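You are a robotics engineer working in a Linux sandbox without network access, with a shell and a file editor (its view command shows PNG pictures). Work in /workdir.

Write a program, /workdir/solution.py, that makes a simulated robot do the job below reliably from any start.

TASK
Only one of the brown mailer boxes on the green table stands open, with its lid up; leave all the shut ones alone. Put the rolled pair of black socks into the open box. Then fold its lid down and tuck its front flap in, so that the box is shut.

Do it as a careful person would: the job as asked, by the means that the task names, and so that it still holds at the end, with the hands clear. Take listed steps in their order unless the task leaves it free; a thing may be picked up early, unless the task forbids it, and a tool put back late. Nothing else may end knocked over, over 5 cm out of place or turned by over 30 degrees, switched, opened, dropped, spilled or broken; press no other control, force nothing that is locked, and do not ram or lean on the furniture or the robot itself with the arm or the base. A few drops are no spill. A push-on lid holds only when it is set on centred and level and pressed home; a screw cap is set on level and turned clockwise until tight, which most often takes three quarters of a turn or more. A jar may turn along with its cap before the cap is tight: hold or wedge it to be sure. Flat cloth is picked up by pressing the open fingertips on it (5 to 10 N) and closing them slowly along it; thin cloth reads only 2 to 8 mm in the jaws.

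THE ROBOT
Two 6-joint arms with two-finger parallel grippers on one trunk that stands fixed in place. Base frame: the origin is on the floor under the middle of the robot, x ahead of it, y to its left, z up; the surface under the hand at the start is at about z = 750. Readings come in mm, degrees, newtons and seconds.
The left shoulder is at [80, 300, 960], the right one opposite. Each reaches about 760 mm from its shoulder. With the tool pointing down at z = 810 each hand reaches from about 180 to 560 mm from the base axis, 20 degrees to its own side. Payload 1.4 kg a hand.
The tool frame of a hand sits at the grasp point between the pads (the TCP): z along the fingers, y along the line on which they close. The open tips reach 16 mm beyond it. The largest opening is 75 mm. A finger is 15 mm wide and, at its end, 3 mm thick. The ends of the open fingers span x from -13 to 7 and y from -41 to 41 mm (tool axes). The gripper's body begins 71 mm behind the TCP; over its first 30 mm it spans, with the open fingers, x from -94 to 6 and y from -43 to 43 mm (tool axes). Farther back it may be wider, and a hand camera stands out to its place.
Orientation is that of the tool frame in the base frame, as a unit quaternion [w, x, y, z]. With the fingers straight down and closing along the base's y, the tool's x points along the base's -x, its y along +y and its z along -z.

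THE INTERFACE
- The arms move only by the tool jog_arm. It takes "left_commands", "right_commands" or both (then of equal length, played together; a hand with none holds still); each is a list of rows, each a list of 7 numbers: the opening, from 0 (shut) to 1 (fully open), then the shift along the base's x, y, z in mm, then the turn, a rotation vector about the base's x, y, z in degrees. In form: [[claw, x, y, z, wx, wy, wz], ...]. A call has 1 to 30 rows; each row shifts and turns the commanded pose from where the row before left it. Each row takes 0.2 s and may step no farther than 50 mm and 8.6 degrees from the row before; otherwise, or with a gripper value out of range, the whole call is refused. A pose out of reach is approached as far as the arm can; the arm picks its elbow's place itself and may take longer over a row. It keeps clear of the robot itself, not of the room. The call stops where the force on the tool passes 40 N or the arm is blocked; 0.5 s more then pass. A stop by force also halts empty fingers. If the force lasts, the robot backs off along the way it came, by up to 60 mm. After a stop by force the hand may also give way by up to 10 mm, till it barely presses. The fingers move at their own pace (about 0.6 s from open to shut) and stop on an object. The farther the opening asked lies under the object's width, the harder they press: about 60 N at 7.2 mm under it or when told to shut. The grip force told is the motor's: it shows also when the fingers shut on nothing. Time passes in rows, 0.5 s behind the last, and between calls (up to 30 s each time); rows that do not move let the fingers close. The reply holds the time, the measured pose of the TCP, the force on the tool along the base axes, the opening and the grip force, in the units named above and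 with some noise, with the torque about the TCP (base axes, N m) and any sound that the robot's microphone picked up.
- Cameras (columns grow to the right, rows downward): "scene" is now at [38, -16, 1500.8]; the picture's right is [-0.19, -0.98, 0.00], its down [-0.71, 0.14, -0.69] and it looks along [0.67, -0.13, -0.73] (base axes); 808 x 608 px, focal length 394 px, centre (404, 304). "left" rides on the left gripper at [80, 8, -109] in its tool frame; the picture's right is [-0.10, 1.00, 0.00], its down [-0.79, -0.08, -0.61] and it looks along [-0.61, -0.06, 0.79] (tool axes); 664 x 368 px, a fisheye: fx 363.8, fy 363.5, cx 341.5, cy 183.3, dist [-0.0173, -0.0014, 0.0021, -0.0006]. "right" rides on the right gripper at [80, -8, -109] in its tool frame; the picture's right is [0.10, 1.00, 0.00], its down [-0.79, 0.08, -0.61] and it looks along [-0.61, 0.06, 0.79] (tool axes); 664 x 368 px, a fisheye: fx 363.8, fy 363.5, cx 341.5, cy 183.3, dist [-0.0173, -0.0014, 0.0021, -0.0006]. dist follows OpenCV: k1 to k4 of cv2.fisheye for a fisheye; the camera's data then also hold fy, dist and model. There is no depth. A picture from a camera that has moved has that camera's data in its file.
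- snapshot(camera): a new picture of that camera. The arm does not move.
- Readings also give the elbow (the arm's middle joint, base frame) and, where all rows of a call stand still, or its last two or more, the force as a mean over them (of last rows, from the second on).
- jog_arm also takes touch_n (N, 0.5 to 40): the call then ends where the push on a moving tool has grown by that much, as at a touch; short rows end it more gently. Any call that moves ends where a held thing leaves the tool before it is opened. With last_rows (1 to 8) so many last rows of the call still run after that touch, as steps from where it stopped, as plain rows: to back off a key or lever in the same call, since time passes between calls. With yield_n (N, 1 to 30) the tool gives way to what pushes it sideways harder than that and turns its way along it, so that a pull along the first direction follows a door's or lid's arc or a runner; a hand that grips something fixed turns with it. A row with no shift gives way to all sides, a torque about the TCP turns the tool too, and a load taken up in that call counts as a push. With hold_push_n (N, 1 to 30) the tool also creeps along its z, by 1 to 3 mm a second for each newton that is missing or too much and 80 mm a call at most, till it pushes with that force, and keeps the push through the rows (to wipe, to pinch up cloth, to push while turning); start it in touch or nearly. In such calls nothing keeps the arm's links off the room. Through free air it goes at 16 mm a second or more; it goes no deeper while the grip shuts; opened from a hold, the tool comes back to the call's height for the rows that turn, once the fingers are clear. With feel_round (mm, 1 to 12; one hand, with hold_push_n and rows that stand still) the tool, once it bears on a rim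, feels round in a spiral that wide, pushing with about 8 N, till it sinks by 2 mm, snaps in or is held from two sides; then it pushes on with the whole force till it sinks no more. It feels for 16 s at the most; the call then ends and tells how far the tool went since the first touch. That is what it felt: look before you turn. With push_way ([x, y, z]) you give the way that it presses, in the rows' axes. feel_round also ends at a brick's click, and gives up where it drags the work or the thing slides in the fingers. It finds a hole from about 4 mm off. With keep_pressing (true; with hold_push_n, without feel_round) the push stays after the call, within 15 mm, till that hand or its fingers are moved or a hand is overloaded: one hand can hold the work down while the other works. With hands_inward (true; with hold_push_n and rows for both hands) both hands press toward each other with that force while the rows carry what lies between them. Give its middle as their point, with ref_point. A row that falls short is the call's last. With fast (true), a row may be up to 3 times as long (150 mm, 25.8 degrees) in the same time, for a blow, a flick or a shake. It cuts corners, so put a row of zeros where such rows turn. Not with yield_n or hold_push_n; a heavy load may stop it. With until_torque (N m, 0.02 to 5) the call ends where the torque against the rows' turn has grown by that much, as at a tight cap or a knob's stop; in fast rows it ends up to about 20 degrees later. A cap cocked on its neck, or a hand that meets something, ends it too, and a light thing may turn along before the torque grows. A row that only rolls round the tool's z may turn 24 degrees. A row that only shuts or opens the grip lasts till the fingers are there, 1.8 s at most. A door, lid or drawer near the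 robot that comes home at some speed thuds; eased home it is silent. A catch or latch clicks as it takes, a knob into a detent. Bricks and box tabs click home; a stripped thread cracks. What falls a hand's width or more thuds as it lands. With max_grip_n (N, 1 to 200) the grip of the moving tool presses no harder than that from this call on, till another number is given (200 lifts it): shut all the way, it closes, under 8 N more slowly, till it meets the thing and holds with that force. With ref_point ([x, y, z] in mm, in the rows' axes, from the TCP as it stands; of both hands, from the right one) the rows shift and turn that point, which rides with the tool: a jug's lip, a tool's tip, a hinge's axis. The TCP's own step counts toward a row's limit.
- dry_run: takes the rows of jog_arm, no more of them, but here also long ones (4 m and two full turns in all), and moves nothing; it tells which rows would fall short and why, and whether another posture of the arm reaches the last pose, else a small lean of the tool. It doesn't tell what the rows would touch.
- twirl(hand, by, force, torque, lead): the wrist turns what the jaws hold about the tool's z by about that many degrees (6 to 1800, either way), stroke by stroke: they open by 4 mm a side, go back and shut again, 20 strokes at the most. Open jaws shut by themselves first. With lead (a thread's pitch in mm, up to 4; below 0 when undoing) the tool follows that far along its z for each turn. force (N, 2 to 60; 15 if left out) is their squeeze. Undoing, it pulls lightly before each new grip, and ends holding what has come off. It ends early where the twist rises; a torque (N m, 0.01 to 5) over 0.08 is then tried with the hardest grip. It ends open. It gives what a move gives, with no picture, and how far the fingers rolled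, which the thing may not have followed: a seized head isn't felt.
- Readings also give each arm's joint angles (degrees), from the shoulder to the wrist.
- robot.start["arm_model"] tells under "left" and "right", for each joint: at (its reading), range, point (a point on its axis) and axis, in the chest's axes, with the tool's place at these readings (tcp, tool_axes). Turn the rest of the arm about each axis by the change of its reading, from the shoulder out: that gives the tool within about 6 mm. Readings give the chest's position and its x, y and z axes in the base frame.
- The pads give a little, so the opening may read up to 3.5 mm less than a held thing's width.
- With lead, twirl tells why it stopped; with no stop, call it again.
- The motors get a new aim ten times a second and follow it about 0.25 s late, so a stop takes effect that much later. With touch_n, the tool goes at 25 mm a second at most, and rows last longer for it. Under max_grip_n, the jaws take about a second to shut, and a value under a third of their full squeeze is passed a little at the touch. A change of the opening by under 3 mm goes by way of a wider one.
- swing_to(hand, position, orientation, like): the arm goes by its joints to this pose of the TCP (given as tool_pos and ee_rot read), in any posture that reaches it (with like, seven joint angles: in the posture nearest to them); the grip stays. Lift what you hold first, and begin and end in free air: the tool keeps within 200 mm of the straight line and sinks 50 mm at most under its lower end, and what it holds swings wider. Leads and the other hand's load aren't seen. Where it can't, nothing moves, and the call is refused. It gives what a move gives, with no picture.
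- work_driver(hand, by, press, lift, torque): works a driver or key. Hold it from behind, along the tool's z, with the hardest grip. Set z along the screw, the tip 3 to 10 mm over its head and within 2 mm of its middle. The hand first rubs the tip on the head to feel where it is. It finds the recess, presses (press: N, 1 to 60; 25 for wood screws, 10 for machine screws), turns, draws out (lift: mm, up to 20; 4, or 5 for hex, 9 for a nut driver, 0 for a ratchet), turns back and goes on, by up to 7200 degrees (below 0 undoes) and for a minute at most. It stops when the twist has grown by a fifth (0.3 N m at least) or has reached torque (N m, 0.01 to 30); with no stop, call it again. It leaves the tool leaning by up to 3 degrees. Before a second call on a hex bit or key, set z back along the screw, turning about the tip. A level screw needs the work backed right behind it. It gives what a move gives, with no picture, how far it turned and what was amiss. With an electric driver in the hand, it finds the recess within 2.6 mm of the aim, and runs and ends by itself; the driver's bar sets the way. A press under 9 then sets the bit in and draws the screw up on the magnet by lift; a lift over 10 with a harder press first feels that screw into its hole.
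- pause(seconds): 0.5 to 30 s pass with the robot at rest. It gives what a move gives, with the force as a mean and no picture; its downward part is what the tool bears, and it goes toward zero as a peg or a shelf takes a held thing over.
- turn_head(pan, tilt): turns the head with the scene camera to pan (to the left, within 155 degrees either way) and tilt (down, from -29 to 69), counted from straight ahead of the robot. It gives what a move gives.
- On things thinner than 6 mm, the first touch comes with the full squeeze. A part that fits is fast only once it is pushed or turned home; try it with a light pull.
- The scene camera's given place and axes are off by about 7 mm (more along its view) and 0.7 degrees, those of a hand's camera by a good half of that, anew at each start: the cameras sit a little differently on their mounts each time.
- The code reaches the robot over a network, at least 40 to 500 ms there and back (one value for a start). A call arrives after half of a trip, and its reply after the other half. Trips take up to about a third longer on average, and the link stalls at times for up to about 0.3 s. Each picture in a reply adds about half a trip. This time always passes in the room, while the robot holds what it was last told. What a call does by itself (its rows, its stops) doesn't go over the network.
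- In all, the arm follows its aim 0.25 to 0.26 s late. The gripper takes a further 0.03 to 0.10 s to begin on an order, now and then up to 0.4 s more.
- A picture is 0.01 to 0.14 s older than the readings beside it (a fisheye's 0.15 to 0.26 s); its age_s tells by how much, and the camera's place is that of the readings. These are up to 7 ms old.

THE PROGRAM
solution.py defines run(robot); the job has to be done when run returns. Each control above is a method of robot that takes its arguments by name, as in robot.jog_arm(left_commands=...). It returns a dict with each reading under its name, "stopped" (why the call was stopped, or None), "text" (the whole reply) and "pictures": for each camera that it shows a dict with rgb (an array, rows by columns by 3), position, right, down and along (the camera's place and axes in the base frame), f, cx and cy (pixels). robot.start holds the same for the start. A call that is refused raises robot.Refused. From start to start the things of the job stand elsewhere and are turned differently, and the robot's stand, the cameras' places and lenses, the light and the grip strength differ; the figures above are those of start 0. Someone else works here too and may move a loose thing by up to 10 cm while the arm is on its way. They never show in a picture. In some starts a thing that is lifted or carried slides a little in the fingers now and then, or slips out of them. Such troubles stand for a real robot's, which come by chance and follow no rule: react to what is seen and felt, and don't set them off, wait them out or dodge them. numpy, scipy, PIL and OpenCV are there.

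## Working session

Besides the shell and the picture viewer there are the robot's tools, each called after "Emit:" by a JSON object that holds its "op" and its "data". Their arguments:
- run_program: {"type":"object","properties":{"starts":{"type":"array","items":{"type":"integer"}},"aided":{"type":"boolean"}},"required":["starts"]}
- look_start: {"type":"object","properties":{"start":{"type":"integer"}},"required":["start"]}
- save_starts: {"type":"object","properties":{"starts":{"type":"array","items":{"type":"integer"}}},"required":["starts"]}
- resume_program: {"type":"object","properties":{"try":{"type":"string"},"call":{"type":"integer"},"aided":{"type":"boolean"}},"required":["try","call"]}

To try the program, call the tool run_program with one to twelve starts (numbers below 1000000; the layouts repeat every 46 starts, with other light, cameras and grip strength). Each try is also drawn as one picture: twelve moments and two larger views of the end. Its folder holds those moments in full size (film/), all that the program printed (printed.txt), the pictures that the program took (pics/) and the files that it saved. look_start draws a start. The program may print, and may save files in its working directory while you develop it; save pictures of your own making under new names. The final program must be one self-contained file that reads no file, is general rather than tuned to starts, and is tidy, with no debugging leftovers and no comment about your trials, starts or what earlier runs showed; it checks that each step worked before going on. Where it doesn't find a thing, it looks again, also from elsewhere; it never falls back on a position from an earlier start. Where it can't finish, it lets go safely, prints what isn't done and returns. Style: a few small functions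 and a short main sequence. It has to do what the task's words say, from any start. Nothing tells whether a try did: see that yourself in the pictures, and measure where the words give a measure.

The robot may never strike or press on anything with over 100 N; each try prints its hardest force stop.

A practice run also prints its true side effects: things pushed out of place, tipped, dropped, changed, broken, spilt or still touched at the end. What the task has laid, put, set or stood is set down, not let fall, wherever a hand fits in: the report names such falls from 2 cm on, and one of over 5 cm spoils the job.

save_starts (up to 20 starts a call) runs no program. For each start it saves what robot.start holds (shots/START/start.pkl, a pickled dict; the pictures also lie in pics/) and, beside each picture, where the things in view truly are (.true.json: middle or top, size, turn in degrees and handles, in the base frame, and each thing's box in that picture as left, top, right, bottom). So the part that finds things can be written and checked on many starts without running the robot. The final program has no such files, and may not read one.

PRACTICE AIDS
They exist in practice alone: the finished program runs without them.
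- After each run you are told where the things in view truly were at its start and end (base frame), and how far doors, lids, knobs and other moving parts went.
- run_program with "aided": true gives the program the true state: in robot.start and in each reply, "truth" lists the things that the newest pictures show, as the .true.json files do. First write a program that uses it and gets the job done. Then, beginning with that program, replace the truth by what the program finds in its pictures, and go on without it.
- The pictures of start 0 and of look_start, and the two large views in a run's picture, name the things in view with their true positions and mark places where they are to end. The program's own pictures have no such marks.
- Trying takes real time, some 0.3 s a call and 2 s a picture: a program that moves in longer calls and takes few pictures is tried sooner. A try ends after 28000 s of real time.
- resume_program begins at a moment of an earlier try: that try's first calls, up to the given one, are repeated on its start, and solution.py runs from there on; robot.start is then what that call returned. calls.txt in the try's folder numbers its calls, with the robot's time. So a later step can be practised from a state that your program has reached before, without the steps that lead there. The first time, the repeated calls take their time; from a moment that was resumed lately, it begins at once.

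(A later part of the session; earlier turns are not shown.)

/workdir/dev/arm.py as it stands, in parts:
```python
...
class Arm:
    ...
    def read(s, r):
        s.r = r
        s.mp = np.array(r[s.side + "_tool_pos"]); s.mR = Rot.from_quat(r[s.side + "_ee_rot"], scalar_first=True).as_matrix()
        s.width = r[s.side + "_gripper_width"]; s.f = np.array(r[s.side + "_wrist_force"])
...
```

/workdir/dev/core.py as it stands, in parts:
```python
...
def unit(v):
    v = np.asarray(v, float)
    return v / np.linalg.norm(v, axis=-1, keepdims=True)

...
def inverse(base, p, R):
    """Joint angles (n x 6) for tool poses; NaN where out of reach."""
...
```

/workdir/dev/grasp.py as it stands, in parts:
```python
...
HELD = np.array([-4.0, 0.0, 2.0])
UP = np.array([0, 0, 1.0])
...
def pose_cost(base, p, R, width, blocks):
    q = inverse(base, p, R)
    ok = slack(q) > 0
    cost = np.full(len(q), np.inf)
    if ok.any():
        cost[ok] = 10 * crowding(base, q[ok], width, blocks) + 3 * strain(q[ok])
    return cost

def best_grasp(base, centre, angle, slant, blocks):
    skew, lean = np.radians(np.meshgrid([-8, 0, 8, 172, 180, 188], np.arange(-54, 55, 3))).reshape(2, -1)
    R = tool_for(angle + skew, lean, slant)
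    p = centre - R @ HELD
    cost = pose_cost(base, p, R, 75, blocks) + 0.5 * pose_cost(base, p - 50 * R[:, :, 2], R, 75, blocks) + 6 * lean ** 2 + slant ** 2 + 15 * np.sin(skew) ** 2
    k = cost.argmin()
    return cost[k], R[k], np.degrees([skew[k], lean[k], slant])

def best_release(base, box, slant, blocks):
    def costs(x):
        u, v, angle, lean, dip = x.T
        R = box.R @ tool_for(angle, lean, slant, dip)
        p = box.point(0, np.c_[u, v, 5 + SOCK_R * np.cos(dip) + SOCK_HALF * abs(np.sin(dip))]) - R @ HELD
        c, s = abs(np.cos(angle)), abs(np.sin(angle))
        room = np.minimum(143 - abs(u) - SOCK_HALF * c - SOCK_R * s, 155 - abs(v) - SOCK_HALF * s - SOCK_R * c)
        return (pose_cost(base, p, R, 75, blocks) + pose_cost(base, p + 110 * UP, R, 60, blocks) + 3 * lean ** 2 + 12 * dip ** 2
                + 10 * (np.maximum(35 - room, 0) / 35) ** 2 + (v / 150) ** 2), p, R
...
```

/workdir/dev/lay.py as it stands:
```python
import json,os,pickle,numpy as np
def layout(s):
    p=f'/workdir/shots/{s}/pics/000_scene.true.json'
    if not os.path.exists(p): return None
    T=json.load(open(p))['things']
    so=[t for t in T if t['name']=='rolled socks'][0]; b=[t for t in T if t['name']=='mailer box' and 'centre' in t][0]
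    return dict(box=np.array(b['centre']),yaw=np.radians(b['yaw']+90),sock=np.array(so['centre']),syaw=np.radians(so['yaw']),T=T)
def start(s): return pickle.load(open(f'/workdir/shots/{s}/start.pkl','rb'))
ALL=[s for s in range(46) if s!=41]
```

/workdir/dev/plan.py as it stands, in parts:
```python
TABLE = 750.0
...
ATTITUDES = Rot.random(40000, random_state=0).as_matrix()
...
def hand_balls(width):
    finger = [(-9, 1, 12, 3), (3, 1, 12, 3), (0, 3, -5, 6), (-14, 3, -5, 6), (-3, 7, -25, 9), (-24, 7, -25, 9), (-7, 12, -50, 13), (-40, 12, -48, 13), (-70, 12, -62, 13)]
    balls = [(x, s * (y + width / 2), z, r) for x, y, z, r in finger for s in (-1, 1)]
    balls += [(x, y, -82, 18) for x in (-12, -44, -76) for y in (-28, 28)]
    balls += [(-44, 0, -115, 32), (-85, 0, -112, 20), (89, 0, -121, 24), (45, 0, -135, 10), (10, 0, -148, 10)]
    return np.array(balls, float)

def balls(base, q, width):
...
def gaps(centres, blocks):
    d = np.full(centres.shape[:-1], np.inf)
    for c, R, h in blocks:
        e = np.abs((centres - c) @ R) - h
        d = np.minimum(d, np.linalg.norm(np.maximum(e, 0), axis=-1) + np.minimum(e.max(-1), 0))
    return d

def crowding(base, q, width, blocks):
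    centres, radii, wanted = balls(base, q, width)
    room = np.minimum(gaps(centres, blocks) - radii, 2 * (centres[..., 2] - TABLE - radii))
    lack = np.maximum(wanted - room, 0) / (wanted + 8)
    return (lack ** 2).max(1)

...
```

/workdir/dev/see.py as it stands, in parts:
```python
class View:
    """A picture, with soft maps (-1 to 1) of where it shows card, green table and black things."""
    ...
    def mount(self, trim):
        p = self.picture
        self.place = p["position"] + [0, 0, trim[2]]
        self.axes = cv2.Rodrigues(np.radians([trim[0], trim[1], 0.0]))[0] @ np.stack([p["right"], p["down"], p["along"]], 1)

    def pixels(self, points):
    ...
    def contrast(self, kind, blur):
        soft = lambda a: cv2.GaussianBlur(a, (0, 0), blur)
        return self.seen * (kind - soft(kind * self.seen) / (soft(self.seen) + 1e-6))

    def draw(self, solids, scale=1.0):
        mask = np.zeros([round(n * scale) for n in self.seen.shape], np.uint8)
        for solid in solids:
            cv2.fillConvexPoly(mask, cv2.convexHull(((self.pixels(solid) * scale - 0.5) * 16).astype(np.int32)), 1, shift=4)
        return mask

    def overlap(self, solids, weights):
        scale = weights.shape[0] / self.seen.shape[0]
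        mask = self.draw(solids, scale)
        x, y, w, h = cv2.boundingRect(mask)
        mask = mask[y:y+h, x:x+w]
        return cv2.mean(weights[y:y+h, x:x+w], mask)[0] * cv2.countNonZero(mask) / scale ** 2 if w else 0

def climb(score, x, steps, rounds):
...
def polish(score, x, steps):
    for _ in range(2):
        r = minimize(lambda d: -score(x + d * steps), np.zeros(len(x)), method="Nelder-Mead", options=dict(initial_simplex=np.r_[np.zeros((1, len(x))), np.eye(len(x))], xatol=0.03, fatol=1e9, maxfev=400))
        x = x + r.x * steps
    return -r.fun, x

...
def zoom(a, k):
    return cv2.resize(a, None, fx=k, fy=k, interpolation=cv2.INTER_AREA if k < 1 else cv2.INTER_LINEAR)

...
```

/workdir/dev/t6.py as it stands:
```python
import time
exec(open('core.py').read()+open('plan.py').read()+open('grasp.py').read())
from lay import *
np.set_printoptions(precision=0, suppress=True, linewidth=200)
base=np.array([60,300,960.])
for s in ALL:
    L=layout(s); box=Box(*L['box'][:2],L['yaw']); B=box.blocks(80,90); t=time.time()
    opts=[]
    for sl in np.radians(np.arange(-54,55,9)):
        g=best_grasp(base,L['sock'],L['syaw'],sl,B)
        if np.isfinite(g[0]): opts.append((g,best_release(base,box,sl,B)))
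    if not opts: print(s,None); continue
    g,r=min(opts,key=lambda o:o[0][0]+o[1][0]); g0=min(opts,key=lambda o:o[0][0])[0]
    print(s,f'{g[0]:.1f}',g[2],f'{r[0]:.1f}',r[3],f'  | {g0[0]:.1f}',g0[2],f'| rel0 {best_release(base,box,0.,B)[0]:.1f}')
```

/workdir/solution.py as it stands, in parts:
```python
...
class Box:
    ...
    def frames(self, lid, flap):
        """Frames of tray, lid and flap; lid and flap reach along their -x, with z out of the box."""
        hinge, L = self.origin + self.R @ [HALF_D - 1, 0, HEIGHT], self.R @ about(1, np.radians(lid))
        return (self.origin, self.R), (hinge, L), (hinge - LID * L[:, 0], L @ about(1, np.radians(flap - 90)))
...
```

```bash
cd /workdir/dev; cat >> lay.py <<'E'
def pic(path):
    from PIL import Image
    d=json.load(open(path.replace('.png','.json')))
    d={k:(np.array(v) if isinstance(v,list) else v) for k,v in d.items()}; d['rgb']=np.array(Image.open(path).convert('RGB')); return d
E
cat > t7.py <<'E'
exec(open('core.py').read()+open('plan.py').read()+open('see.py').read())
from lay import *
def frame(z, x):
    z = unit(z); y = unit(np.cross(z, x)); return np.stack([np.cross(y, z), y, z], 1)
out=[]
base=np.array([60,300,960.])
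for n,x,w,e in [('030',[0,0,-1],75,[-.9,-3.2,-1.7]),('033',[-1,-1,0],75,[-1.9,-.8,2.1]),('036',[-1,-1,-1.4],0,[1.2,.1,-5.5]),('039',[1,1,-1.4],0,[1.9,-1,-1.3])]:
    v=View(pic(f'../runs/004_start45/pics/{n}_scene.png')); R=frame([1,-1,0],x); p=np.array([380,100,1200.])+e
    c,r,_=balls(base,inverse(base,p,R),w); k=2.5
    im=zoom((255*(v.picture['rgb']/255)**.6).astype(np.uint8),k)
    for cc,rr in zip(c[0],r):
        cv2.polylines(im,[cv2.convexHull((v.pixels(cc+rr*ATTITUDES[:300,0])*k).astype(np.int32))],True,(255,0,0))
    out.append(im[int(210*k):int(450*k),int(60*k):int(380*k)])
cv2.imwrite('../pics/a.png',np.vstack([np.hstack(out[:2]),np.hstack(out[2:])])[:,:,::-1])
E
python3 t7.py
```

```text
(no output)
```

View /workdir/pics/a.png

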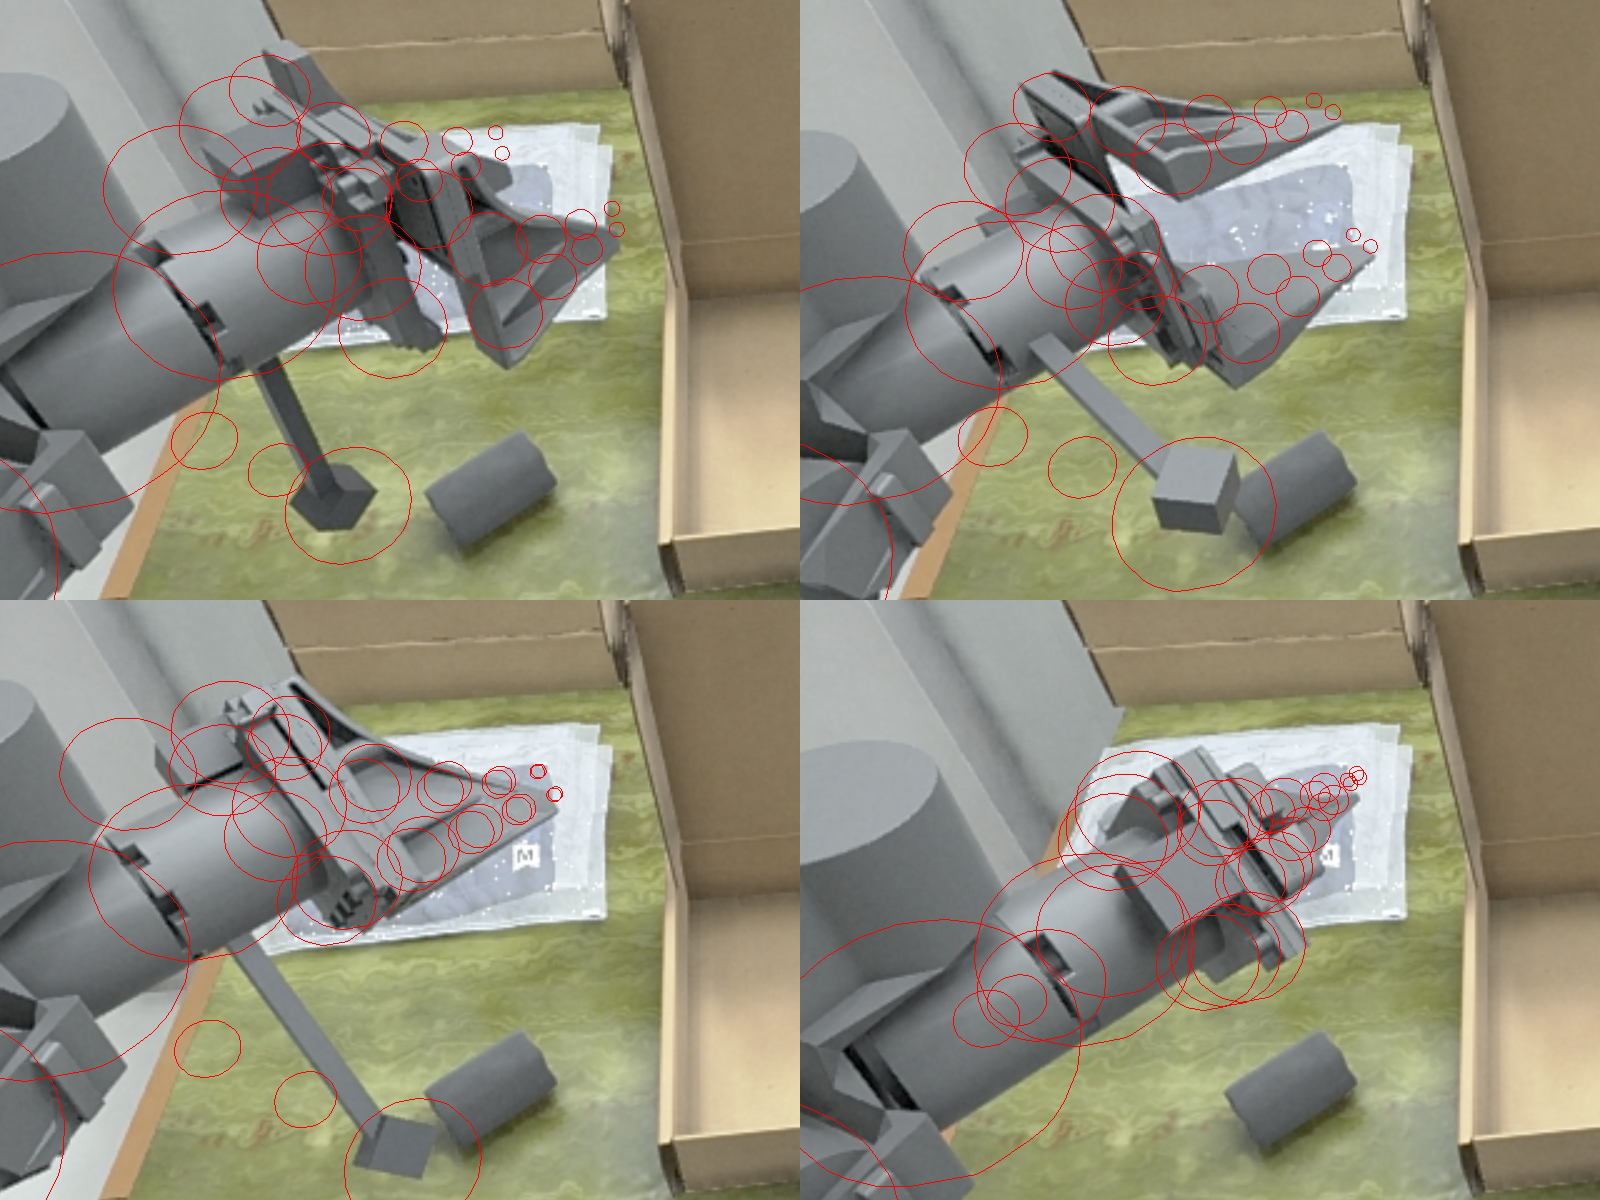

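```bash
cd /workdir/dev; python3 - <<'E'
s=open('plan.py').read()
s=s.replace("[(-44, 0, -115, 32), (-85, 0, -112, 20), (89, 0, -121, 24), (45, 0, -135, 10), (10, 0, -148, 10)]","[(-44, 0, -115, 30), (-78, 0, -100, 16), (87, 0, -118, 22), (0, 0, -118, 9), (25, 0, -118, 9), (50, 0, -118, 9)]")
s=s.replace("def crowding(base, q, width, blocks):","def crowding(base, q, width, blocks):")
s=s.replace("room = np.minimum(gaps(centres, blocks) - radii, 2 * (centres[..., 2] - TABLE - radii))","room = np.minimum(gaps(centres, blocks) - radii, 2 * (centres[..., 2] - TABLE - radii))")
open('plan.py','w').write(s)
s=open('grasp.py').read()
s=s.replace("""    p = centre - R @ HELD
    cost =""","""    p = centre - R @ HELD
    p += rise(p, R, TABLE + 1)[:, None] * UP
    cost =""")
s=s.replace("def best_grasp","""def rise(p, R, floor):
    corners = np.array([(x, y, 16) for x in (-13, 7) for y in (-41, 41)])
    return np.maximum(floor - p[..., 2] - (R[..., 2, :] @ corners.T).min(-1), 0)

def best_grasp""")
s=s.replace("""        c, s = abs(""","""        p += rise(p, R, TABLE + 5)[:, None] * UP
        c, s = abs(""")
s=s.replace("pose_cost(base, p - 50 * R[:, :, 2], R, 75, blocks)","pose_cost(base, p - 40 * R[:, :, 2], R, 75, blocks)")
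open('grasp.py','w').write(s)
E
sed -i 's/np.arange(-54,55,9)/np.arange(-54,55,6)/' t6.py; python3 t6.py | awk '{ if (1) print }'
```

```text
0 0.7 [180.   9. -42.] 0.0 [45. 19. 21. -2. -1.]   | 0.7 [180.   9. -42.] | rel0 0.2
1 1.2 [172. -12. -42.] 0.0 [ 51.  -0. -26.   1.  -1.]   | 1.2 [172. -12. -42.] | rel0 0.1
2 0.2 [180.   0. -24.] 0.0 [ -55.    2. -117.    4.   -0.]   | 0.2 [180.   0. -24.] | rel0 0.1
3 0.4 [  0.   3. -36.] 0.0 [ 5.  1. 48. -1. -1.]   | 0.4 [  0.   3. -36.] | rel0 0.1
4 0.0 [180.   0.   6.] 0.1 [-20.  36. 176.   8.   1.]   | 0.0 [180.   0.   0.] | rel0 0.2
5 0.2 [  0.   0. -24.] 0.0 [-63.  10.   5.  -0.  -2.]   | 0.1 [  0.  -3. -18.] | rel0 0.1
6 0.0 [0. 0. 0.] 0.3 [-59.  25.  69. -13.   3.]   | 0.0 [0. 0. 0.] | rel0 0.3
7 1.8 [  0.  24. -48.] 0.8 [  4.   9.  51. -27.  -1.]   | 1.8 [  0.  24. -48.] | rel0 1.4
8 2.3 [172. -27. -48.] 3.5 [-54. -75.  -2.  -7.  -8.]   | 2.3 [172. -27. -48.] | rel0 7.6
9 2.1 [188.  -3. -48.] 0.0 [51. -8. 18. -0. -1.]   | 2.1 [188.  -3. -48.] | rel0 0.3
10 0.7 [180.   0. -48.] 1.1 [-64.  13.  -1.   4.   5.]   | 0.7 [180.   0. -48.] | rel0 2.2
11 0.4 [180.   0. -36.] 0.5 [-66.  46.  -2.  -4.  -0.]   | 0.4 [180.   0. -36.] | rel0 1.2
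12 0.0 [0. 0. 0.] 0.0 [-28.  -1. -72.  -0.  -0.]   | 0.0 [0. 0. 0.] | rel0 0.0
13 0.0 [ 0.  0. -6.] 0.4 [-37.  60. 188.  15.   1.]   | 0.0 [0. 0. 0.] | rel0 0.4
14 2.2 [  0. -27. -12.] 0.0 [-54.  -3.  59.  -2.   1.]   | 2.2 [  0. -27. -12.] | rel0 0.0
15 3.4 [188.  39. -30.] 4.3 [-61. -29.   0.   1. -24.]   | 3.3 [180.  42.  -6.] | rel0 6.4
16 1.7 [180.  27. -36.] 0.6 [-68. -27.   1.   7.  -1.]   | 1.4 [  0. -27.   6.] | rel0 1.5
17 0.0 [0. 0. 0.] 0.5 [-54.  33.  22. -22.   1.]   | 0.0 [0. 0. 0.] | rel0 0.6
18 2.4 [  0.  30. -48.] 0.2 [-26.  29.  64. -10.  -1.]   | 2.4 [  0.  30. -48.] | rel0 0.6
19 0.5 [  0.   3. -36.] 0.0 [51.  4.  6. -1. -0.]   | 0.5 [  0.   3. -36.] | rel0 0.0
20 0.5 [  0. -12. -12.] 0.0 [-63. -12.   2.   2.  -2.]   | 0.5 [  0. -12. -12.] | rel0 0.1
21 0.3 [180.   6. -30.] 0.0 [-5.  1. 53. -1.  0.]   | 0.3 [180.   6. -30.] | rel0 0.0
22 2.1 [ 0. 33.  0.] 1.0 [-28. -40.  95. -30.  -2.]   | 2.1 [ 0. 33.  0.] | rel0 0.9
23 0.0 [0. 0. 0.] 0.4 [-57.  32.  21. -18.   1.]   | 0.0 [0. 0. 0.] | rel0 0.4
24 4.0 [  0.  45. -18.] 0.0 [-40.  -1.  59.   0.  -0.]   | 4.0 [  0.  45. -18.] | rel0 0.0
25 0.2 [  0.   3. -24.] 0.2 [-66. -22.   2.   1.  -4.]   | 0.2 [  0.   3. -24.] | rel0 0.7
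26 2.4 [  0. -30. -48.] 0.1 [ 22. -14.  42.  -6.  -3.]   | 2.4 [  0. -30. -48.] | rel0 0.3
27 4.8 [ 0. 51.  6.] 0.1 [ -37.  -17. -101.   10.   -0.]   | 4.8 [ 0. 51.  6.] | rel0 0.1
28 0.4 [  0. -15.  -6.] 0.1 [-54.   2. -78.  11.  -1.]   | 0.4 [  0. -15.  -6.] | rel0 0.1
29 0.0 [180.   0.   0.] 0.3 [-27.  50. 182.  15.   1.]   | 0.0 [180.   0.   0.] | rel0 0.4
30 0.4 [180.  -9. -30.] 1.1 [-63. -12.   1.  -1. -13.]   | 0.4 [180.  -9. -30.] | rel0 2.0
31 0.6 [ 0. 18.  6.] 0.0 [-44.  -1. -98.   2.  -0.]   | 0.6 [ 0. 18.  6.] | rel0 0.0
32 0.5 [180.   0. -42.] 1.2 [-12.  33.  64. -32.  -8.]   | 0.5 [180.  -6. -36.] | rel0 2.1
33 0.4 [ 0. 15. -6.] 0.2 [-51. -15. -74.  14.   0.]   | 0.4 [ 0. 15. -6.] | rel0 0.2
34 1.7 [  8.  18. -48.] 0.0 [ 8.  3. 48. -0. -0.]   | 1.7 [180. -27.  24.] | rel0 0.2
35 0.1 [ 0.  0. 12.] 0.3 [ -8.  61. 172.   9.   2.]   | 0.1 [0. 0. 6.] | rel0 0.4
36 0.4 [180.   3. -36.] 0.5 [-66.  -6.  -2.  -2.  -2.]   | 0.1 [ 0. -3. 12.] | rel0 1.6
37 1.4 [180.  24.  24.] 0.1 [-47.   1. -97.   8.  -1.]   | 1.4 [180.  24.  24.] | rel0 0.1
38 0.2 [180.   3. -24.] 0.0 [-28.   0.  67.   1.   0.]   | 0.2 [180.   3. -24.] | rel0 0.0
39 1.7 [ -8. -15. -48.] 0.0 [ 57.   1. -33.  -0.  -0.]   | 1.7 [ -8. -15. -48.] | rel0 0.0
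40 0.3 [  0.   0. -30.] 0.1 [-68.  13.  -1.   2.   0.]   | 0.3 [  0.   0. -30.] | rel0 0.7
42 4.3 [188.  42. -48.] 0.2 [20. -1. 43. -9. -4.]   | 4.2 [188.  42. -42.] | rel0 0.7
43 1.8 [  8. -27.  -6.] 0.1 [-47.  -0. -84.  12.   1.]   | 1.8 [  8. -27.  -6.] | rel0 0.1
44 0.7 [180.   0. -48.] 0.9 [-26.  35.  64. -28.  -4.]   | 0.7 [180.   0. -48.] | rel0 2.2
45 0.1 [  0.   0. -18.] 0.2 [-65.  53.   5.  -8.  -3.]   | 0.0 [0. 0. 0.] | rel0 0.3
```

```bash
cd /workdir/dev; cat > t8.py <<'E'
exec(open('core.py').read()+open('plan.py').read()+open('see.py').read())
from lay import *
np.set_printoptions(precision=1, suppress=True, linewidth=200)
def fingers(p,R,w,F):
    tz,tx,tt,mz,mt,mx,bz,bx,bt,bi=F
    tip=[(x,y,tz) for x in (tx-12,tx) for y in (0,tt)]
    mid=[(x,y,mz) for x in (-20,mx) for y in (0,mt)]
    base=[(x,y,bz) for x in (-50,bx) for y in (bi,bt)]
    return [p+((np.array(a+b)+[0,w/2,0])*[1,s,1])@R.T for s in (-1,1) for a,b in ((tip,mid),(mid,base))]
D=[]
for s in range(0,30):
  for side in ('left','right'):
    st=start(s); v=View(st['pictures'][side]); p=np.array(st[side+'_tool_pos']); R=Rot.from_quat(st[side+'_ee_rot'],scalar_first=True).as_matrix()
    lum=-np.log(np.clip(v.picture['rgb'].max(2).astype(np.float32),35,90))
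    D.append([v,p,R,v.contrast(lum,6),np.zeros(3)])
    if s<5: print((v.place-p)@R,v.picture['f'],v.picture['cx'],v.picture['cy'],v.picture['rgb'].shape,(v.axes[:,2]@R*100))
F=np.array([14,4,3,-5,8,5,-55,7,25,3.])
for it in range(3):
    for d in D:
        v,p,R,W,_=d
        d[4]=polish(lambda x:v.overlap(fingers(p+v.axes@x,R,75,F),W),climb(lambda x:v.overlap(fingers(p+v.axes@x,R,75,F),W),d[4],[2,2,2],1)[1],np.ones(3))[1]
    X=np.array([d[4] for d in D]); print(X.mean(0),X.std(0),abs(X).max(0))
    for d in D: d[4]=d[4]-X.mean(0)
    F=climb(lambda F:sum(v.overlap(fingers(p+v.axes@x,R,75,F),W) for v,p,R,W,x in D[:30]),F,[2]*10,3)[1]; print(F)
out=[]
for v,p,R,W,x in D[2:14:3]:
    im=v.picture['rgb'].copy(); cv2.drawContours(im,cv2.findContours(v.draw(fingers(p+v.axes@x,R,75,F)),0,1)[0],-1,(255,0,0),1); out.append(im)
cv2.imwrite('../pics/a.png',np.vstack([np.hstack(out[:2]),np.hstack(out[2:])])[:,:,::-1])
E
time python3 t8.py
```

```text
[  80.5    6.8 -109.1] 363.8 341.5 183.3 (368, 664, 3) [-60.8  -5.9  79.2]
[  79.    -7.7 -109.4] 363.8 341.5 183.3 (368, 664, 3) [-60.8   6.   79.2]
[  80.5    7.2 -109. ] 363.8 341.5 183.3 (368, 664, 3) [-60.9  -6.   79.1]
[  79.2   -7.8 -109.3] 363.8 341.5 183.3 (368, 664, 3) [-61.    5.8  79. ]
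[  80.8    7.2 -109.3] 363.8 341.5 183.3 (368, 664, 3) [-60.9  -5.8  79.1]
[  79.1   -8.6 -109. ] 363.8 341.5 183.3 (368, 664, 3) [-61.    6.1  79. ]
[  79.9    8.3 -109.1] 363.8 341.5 183.3 (368, 664, 3) [-60.7  -5.9  79.3]
[  80.9   -8.4 -109.5] 363.8 341.5 183.3 (368, 664, 3) [-60.7   6.   79.2]
[  79.8    8.4 -109.3] 363.8 341.5 183.3 (368, 664, 3) [-60.9  -6.   79.1]
[  81.5   -7.5 -109.7] 363.8 341.5 183.3 (368, 664, 3) [-60.9   5.9  79.1]
[0.3 0.7 0.2] [2.6 2.4 4.3] [ 5.5  5.8 13.3]
[ 14.    7.    2.5  -5.    6.    5.5 -56.    7.   25.    0.5]
[ 0.3  0.2 -0.4] [2.6 2.5 4.5] [ 5.8  6.1 12.9]
[ 13.5   7.    2.5  -5.5   6.    5.5 -56.    7.   25.    0.5]
[ 0.3 -0.  -0. ] [2.7 2.5 4.6] [ 5.7  5.8 12.8]
[ 13.5   7.    2.5  -5.5   6.    5.5 -56.    7.   25.    0.5]
real	0m15.837s
user	0m15.351s
sys	0m0.511s
```

View /workdir/pics/a.png

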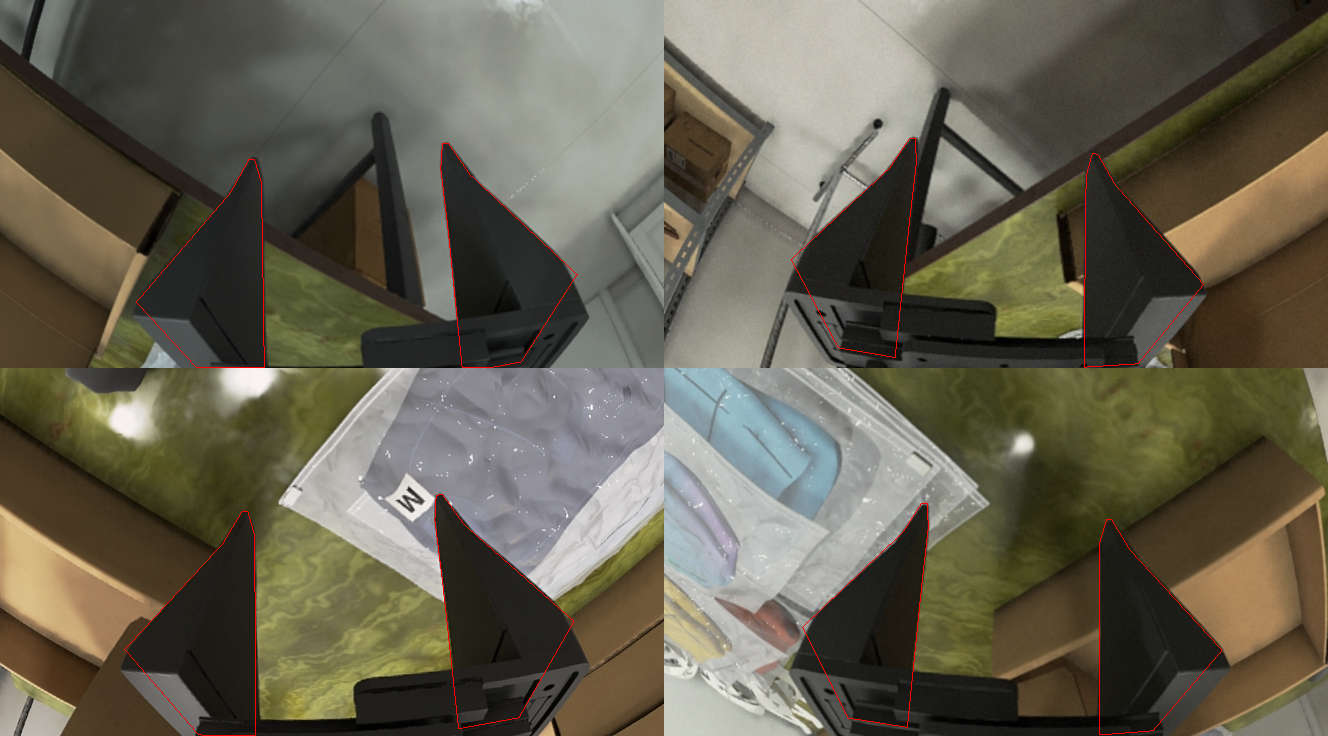

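```bash
cd /workdir/dev; cat > main.py <<'E'
"""Put the rolled socks into the open mailer box, fold its lid down and tuck its front flap in.

Lengths are in mm. Angles are in radians, except those of the lid and the flap (degrees, 0 is shut).
"""
from dataclasses import dataclass, replace
from itertools import product

import cv2
import numpy as np
from scipy.optimize import minimize
from scipy.spatial.transform import Rotation

TABLE = 750.0
HALF_DEPTH, HALF_WIDTH, WALL, LID, FLAP = 151.0, 180.0, 84.0, 302.0, 78.0
ROLL_RADIUS, ROLL_HALF = 29.5, 42.0

SIDES = {"left": 1, "right": -1}
UPPER, FORE, FORE_BEND, WRIST, HAND, CRANK = 264.0, 252.2, np.radians(13.76), 74.0, 166.3, 44.0
LIMITS = np.radians([[-140, 140], [-85, 115], [20, 165], [-85, 85], [-82, 82], [-114, 114]]).T
OPENING = 75.0
TIP = np.array([0.0, 0.0, 15.0])  # the shut fingertips, in the tool frame
HELD = np.array([-4.0, 0.0, 2.0])  # the middle of the held roll, in the tool frame
CARRY = 115.0  # lift that takes the roll over the wall of the box

UP = np.array([0.0, 0.0, 1.0])
CORNERS = np.array(list(product((-1, 1), repeat=3)))
ATTITUDES = Rotation.random(40000, random_state=0).as_matrix()
RNG = np.random.default_rng(0)


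class Trouble(Exception):
    """A step did not go as planned."""


# ---------------------------------------------------------------- geometry

def unit(v):
    return v / np.linalg.norm(v, axis=-1, keepdims=True)


def about(axis, angle):
    return Rotation.from_rotvec(np.multiply.outer(angle, np.eye(3)[axis])).as_matrix()


def block(centre, half, axes=np.eye(3)):
    return np.array(centre, float), axes, half * np.ones(3)


@dataclass
class Box:
    """The mailer. Its x runs from the front wall to the hinge of the lid."""
    x: float
    y: float
    yaw: float
    lid: float = 80.0
    flap: float = 90.0

    def __post_init__(self):
        """Lid and flap reach from their hinges along their -x; their z points out of the box."""
        self.origin, self.axes = np.array([self.x, self.y, TABLE]), about(2, self.yaw)
        hinge = self.origin + self.axes @ [HALF_DEPTH - 1, 0, WALL - 2]
        lid, flap = self.axes @ about(1, np.radians([self.lid, self.lid + self.flap - 90]))
        self.frames = {"tray": (self.origin, self.axes), "lid": (hinge, lid), "flap": (hinge - LID * lid[:, 0], flap)}

    def point(self, part, local):
        origin, axes = self.frames[part]
        return origin + np.asarray(local, float) @ axes.T

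    def inward(self, part):
        return -self.frames[part][1][:, 2]

    def local(self, point):
        return (point - self.origin) @ self.axes

    def blocks(self):
        panels = [("lid", [-LID / 2, 0, 0], [LID / 2, 168, 2]), ("flap", [-FLAP / 2, 0, 0], [FLAP / 2, 176, 2])]
        for s in (-1, 1):
            panels += [("lid", [-LID / 2, s * 167, -34], [LID / 2, 2, 34]), ("flap", [-35, s * 174, -35], [35, 2, 35]),
                       ("tray", [s * 148, 0, 42], [3, HALF_WIDTH, 42]), ("tray", [0, s * 174, 42], [HALF_DEPTH, 6, 42])]
        return [block(self.point(part, centre), half, self.frames[part][1]) for part, centre, half in panels]

    def swept(self):
        """Blocks for the box and for the room that its lid passes through on the way down."""
        stages = [replace(self, lid=lid) for lid in np.arange(self.lid - 15, -10, -15)]
        return self.blocks() + [block(b.point("lid", [-190, 0, -35]), [190, 176, 35], b.frames["lid"][1]) for b in stages]

    def solids(self):
        """Convex sets of points that together give the outline: tray, lid, flap, dust flaps and ears."""
        parts = [("tray", (CORNERS + UP) * [HALF_DEPTH, HALF_WIDTH, WALL / 2]),
                 ("lid", list(product((0, -LID), (-168, 168), (0,)))),
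                 ("flap", list(product((0, -FLAP), (-175, 175), (-1, 2))))]
        for s in (-1, 1):
            parts += [("lid", [(x, s * 168, z) for x, z in ((0, 0), (-8, -67), (-262, -67), (-284, -45), (-297, 0))]),
                      ("flap", [(x, s * 175, z) for x, z in ((-3, 0), (-75, 0), (-65, -35), (-39, -61), (-3, -70))])]
        return [self.point(*part) for part in parts]

    def shift_from(self, other):
        return np.linalg.norm(self.solids()[0] - other.solids()[0], axis=1).max()


@dataclass
class Roll:
    """The rolled socks: a cylinder that lies on its side."""
    x: float
    y: float
    z: float
    yaw: float

    def __post_init__(self):
        self.centre = np.array([self.x, self.y, self.z])

    def solids(self):
        a = np.linspace(0, 4 * np.pi, 48, endpoint=False)
        rims = np.c_[np.repeat([-ROLL_HALF, ROLL_HALF], 24), ROLL_RADIUS * np.cos(a), ROLL_RADIUS * np.sin(a)]
        return [self.centre + rims @ about(2, self.yaw).T]

    def stowed_in(self, box):
        """Whether it lies in the box, clear of where the dust flaps come down."""
        return abs(box.local(self.centre)[0]) < HALF_DEPTH and abs(box.local(self.solids()[0])[:, 1]).max() < 158


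# ---------------------------------------------------------------- kinematics and planning

def inverse(base, p, R):
    """Joint angles (n x 6) for n tool poses; beyond the reach, those of the stretched arm."""
    p, R = np.atleast_2d(p), R.reshape(-1, 3, 3)
    w = p - HAND * R[:, :, 2] - CRANK * R[:, :, 0] - base
    yaw = np.arctan2(w[:, 1], w[:, 0])
    M = about(2, -yaw) @ R
    pitch = np.arctan2(M[:, 0, 2], M[:, 2, 2]) % (2 * np.pi)
    side, roll = -np.arcsin(np.clip(M[:, 1, 2], -1, 1)), np.arctan2(M[:, 1, 0], M[:, 1, 1])
    r, h = np.hypot(w[:, 0], w[:, 1]) - 20 - WRIST * np.sin(pitch), w[:, 2] - WRIST * np.cos(pitch)
    bend = np.arccos(np.clip((r * r + h * h - UPPER ** 2 - FORE ** 2) / (2 * UPPER * FORE), -1, 1))
    shoulder = np.arctan2(r, h) - np.arctan2(FORE * np.sin(bend), UPPER + FORE * np.cos(bend))
    return np.stack([yaw, shoulder, bend + FORE_BEND, pitch - shoulder - bend - FORE_BEND, side, roll], 1)


def forward(base, q):
    """Tool places, tool axes and the places of shoulder, elbow and both wrist joints, for n postures."""
    q = np.atleast_2d(q)
    plane, pitch = about(2, q[:, 0]), q[:, 1:4].sum(1)
    joints = [base + 20 * plane[:, :, 0]]
    for length, angle in (UPPER, q[:, 1]), (FORE, q[:, 1] + q[:, 2] - FORE_BEND), (WRIST, pitch):
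        joints.append(joints[-1] + length * (plane @ about(1, angle))[:, :, 2])
    R = plane @ about(1, pitch) @ about(0, q[:, 4]) @ about(2, q[:, 5])
    return joints[-1] + R @ [CRANK, 0, HAND], R, np.stack(joints, 1)


def joint_room(q):
    return np.minimum(q - LIMITS[0], LIMITS[1] - q)


def balls(base, q, width, loaded=False):
    """The arm as balls: their centres for n postures, their radii and the clearance wanted round each."""
    finger = [(-9, 1, 12, 3), (3, 1, 12, 3), (0, 3, -5, 6), (-14, 3, -5, 6), (-3, 7, -25, 9), (-24, 7, -25, 9),
              (-7, 12, -50, 13), (-40, 12, -48, 13), (-70, 12, -62, 13)]
    hand = [(x, s * (y + width / 2), z, r) for x, y, z, r in finger for s in (-1, 1)]
    hand += [(x, y, -82, 18) for x in (-12, -44, -76) for y in (-28, 28)] + [(-44, 0, -115, 30), (-78, 0, -100, 16)]
    hand += [(x, 0, -118, 9) for x in (0, 25, 50)] + [(87, 0, -118, 22)] + [(*HELD, 45)] * loaded
    hand = np.array(hand)
    links = np.array([[0, 0, 0, 4], [0, 0, 4, 0], [0, 1, 3, 0], [0, 2, 2, 0], [0, 3, 1, 0], [0, 4, 0, 0]]) / 4
    p, R, joints = forward(base, q)
    centres = np.concatenate([p[:, None] + hand[:, :3] @ R.transpose(0, 2, 1), links @ joints], 1)
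    return centres, np.r_[hand[:, 3], 40, 45, 40, 40, 45, 55], np.r_[np.clip(0.3 * (12 - hand[:, 2]), 0, 30), [35] * 6]


def crowding(body, blocks, extra=0):
    """How badly each posture lacks clearance: 0 with all that is wanted, towards 1 at a touch."""
    centres, radii, wanted = body
    room = 2 * (centres[..., 2] - TABLE - radii)
    for centre, axes, half in blocks:
        out = np.abs((centres - centre) @ axes) - half
        room = np.minimum(room, np.linalg.norm(np.maximum(out, 0), axis=-1) + np.minimum(out.max(-1), 0) - radii)
    return ((np.maximum(wanted + extra - room, 0) / (wanted + extra + 8)) ** 2).max(1)


def posture_cost(base, q, width, blocks):
    cost, fit = np.full(len(q), np.inf), joint_room(q).min(1) > 0
    if fit.any():
        strain = (np.maximum(0.25 - joint_room(q[fit]), 0) ** 2).sum(1)
        cost[fit] = 10 * crowding(balls(base, q[fit], width), blocks) + 3 * strain
    return cost


def plan_way(base, start, goal, width, loaded, blocks):
    """Two postures by way of which the arm gets from start to goal clear of the blocks."""
    best = np.linspace(start, goal, 4)
    for spread in (0.6, 0.5, 0.35, 0.25, 0.15, 0.1):
        ways = np.repeat(best[None], 60, 0)
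        ways[1:, 1:3] = np.clip(best[1:3] + spread * (RNG.normal(size=(59, 1, 6)) + RNG.normal(size=(59, 2, 6))) / 2, *LIMITS)
        q = np.linspace(ways[:, :-1], ways[:, 1:], 10, endpoint=False, axis=2)
        crowded = crowding(balls(base, q.reshape(-1, 6), width, loaded), blocks, extra=15).reshape(60, -1)
        lengths = np.linalg.norm(np.diff(ways, axis=1), axis=2)
        k = (20 * (crowded * np.repeat(lengths + 0.2, 10, 1)).sum(1) + (lengths ** 2).sum(1)).argmin()
        best = ways[k]
        if crowded[k].max() <= max(crowded[0, 0], crowded[0, -1]) + 0.02:
            break
    return best[1:]


def plan_stroke(base, steps):
    """Cost and postures of a smooth stroke of the shut fingertips through steps of (place, aim, blocks)."""
    total, strokes = np.zeros(1), None
    for tip, aim, blocks in steps:
        q = inverse(base, tip - ATTITUDES @ TIP, ATTITUDES)
        tried = np.flatnonzero((joint_room(q).min(1) > 0) & (ATTITUDES[:, :, 2] @ aim > -0.7))[:2500]
        if not len(tried):
            return np.inf, None
        cost = posture_cost(base, q[tried], 0, blocks) + 0.4 * (1 - ATTITUDES[tried, :, 2] @ aim)
        kept = np.argsort(cost)[:800]
        q, cost = q[tried[kept], None], cost[kept]
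        if strokes is None:
            total, strokes = cost, q
        else:
            sums = total + 3 * ((q - strokes[:, -1]) ** 2).sum(2)
            total, strokes = cost + sums.min(1), np.concatenate([strokes[sums.argmin(1)], q], 1)
    return total.min(), strokes[total.argmin()]


def pose_round(centre, floor, yaw, lean, slant, dip=0.0):
    """Tool poses round a roll: leaning about its axis, slanting along it, with the open fingertips over the floor."""
    R = about(2, yaw) @ about(1, dip) @ about(0, lean) @ about(1, np.pi + slant)
    p = centre - R @ HELD
    lowest = p[:, 2] + (R[:, 2] @ np.array(list(product((-13, 7), (-41, 41), (16,)))).T).min(1)
    return p + np.outer(np.maximum(floor + 1 - lowest, 0), UP), R


def raised(base, p, R):
    """The poses at carrying height, tipped outward a little so that they stay within reach."""
    return p + CARRY * UP, Rotation.from_rotvec(0.14 * unit(np.cross(p - base, UP))).as_matrix() @ R


def plan_grasp(base, now, roll, slant, blocks):
    """Cost and tool pose of the best grasp with this slant."""
    skew, lean = np.radians(list(product((-8, 0, 8, 172, 180, 188), range(-56, 57, 2)))).T
    p, R = pose_round(roll.centre, roll.z - ROLL_RADIUS, roll.yaw + skew, lean, slant)
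    q, before = inverse(base, p, R), inverse(base, p - 70 * R[:, :, 2], R)
    cost = posture_cost(base, q, OPENING, blocks) + 0.5 * posture_cost(base, before, OPENING, blocks)
    cost += 6 * lean ** 2 + slant ** 2 + 25 * np.sin(skew) ** 2 + 0.05 * ((q - now) ** 2).sum(1)
    return cost.min(), p[cost.argmin()], R[cost.argmin()]


def plan_release(base, box, slant, blocks):
    """Cost and tool pose of the best way to lay a roll that is held with this slant on the floor of the box."""
    span = np.array([100, 110, np.pi, 0.9, 0.35])
    tried = span * RNG.uniform(-1, 1, (3000, 5))
    for spread in (0.15, 0.08, 0.04, 0):
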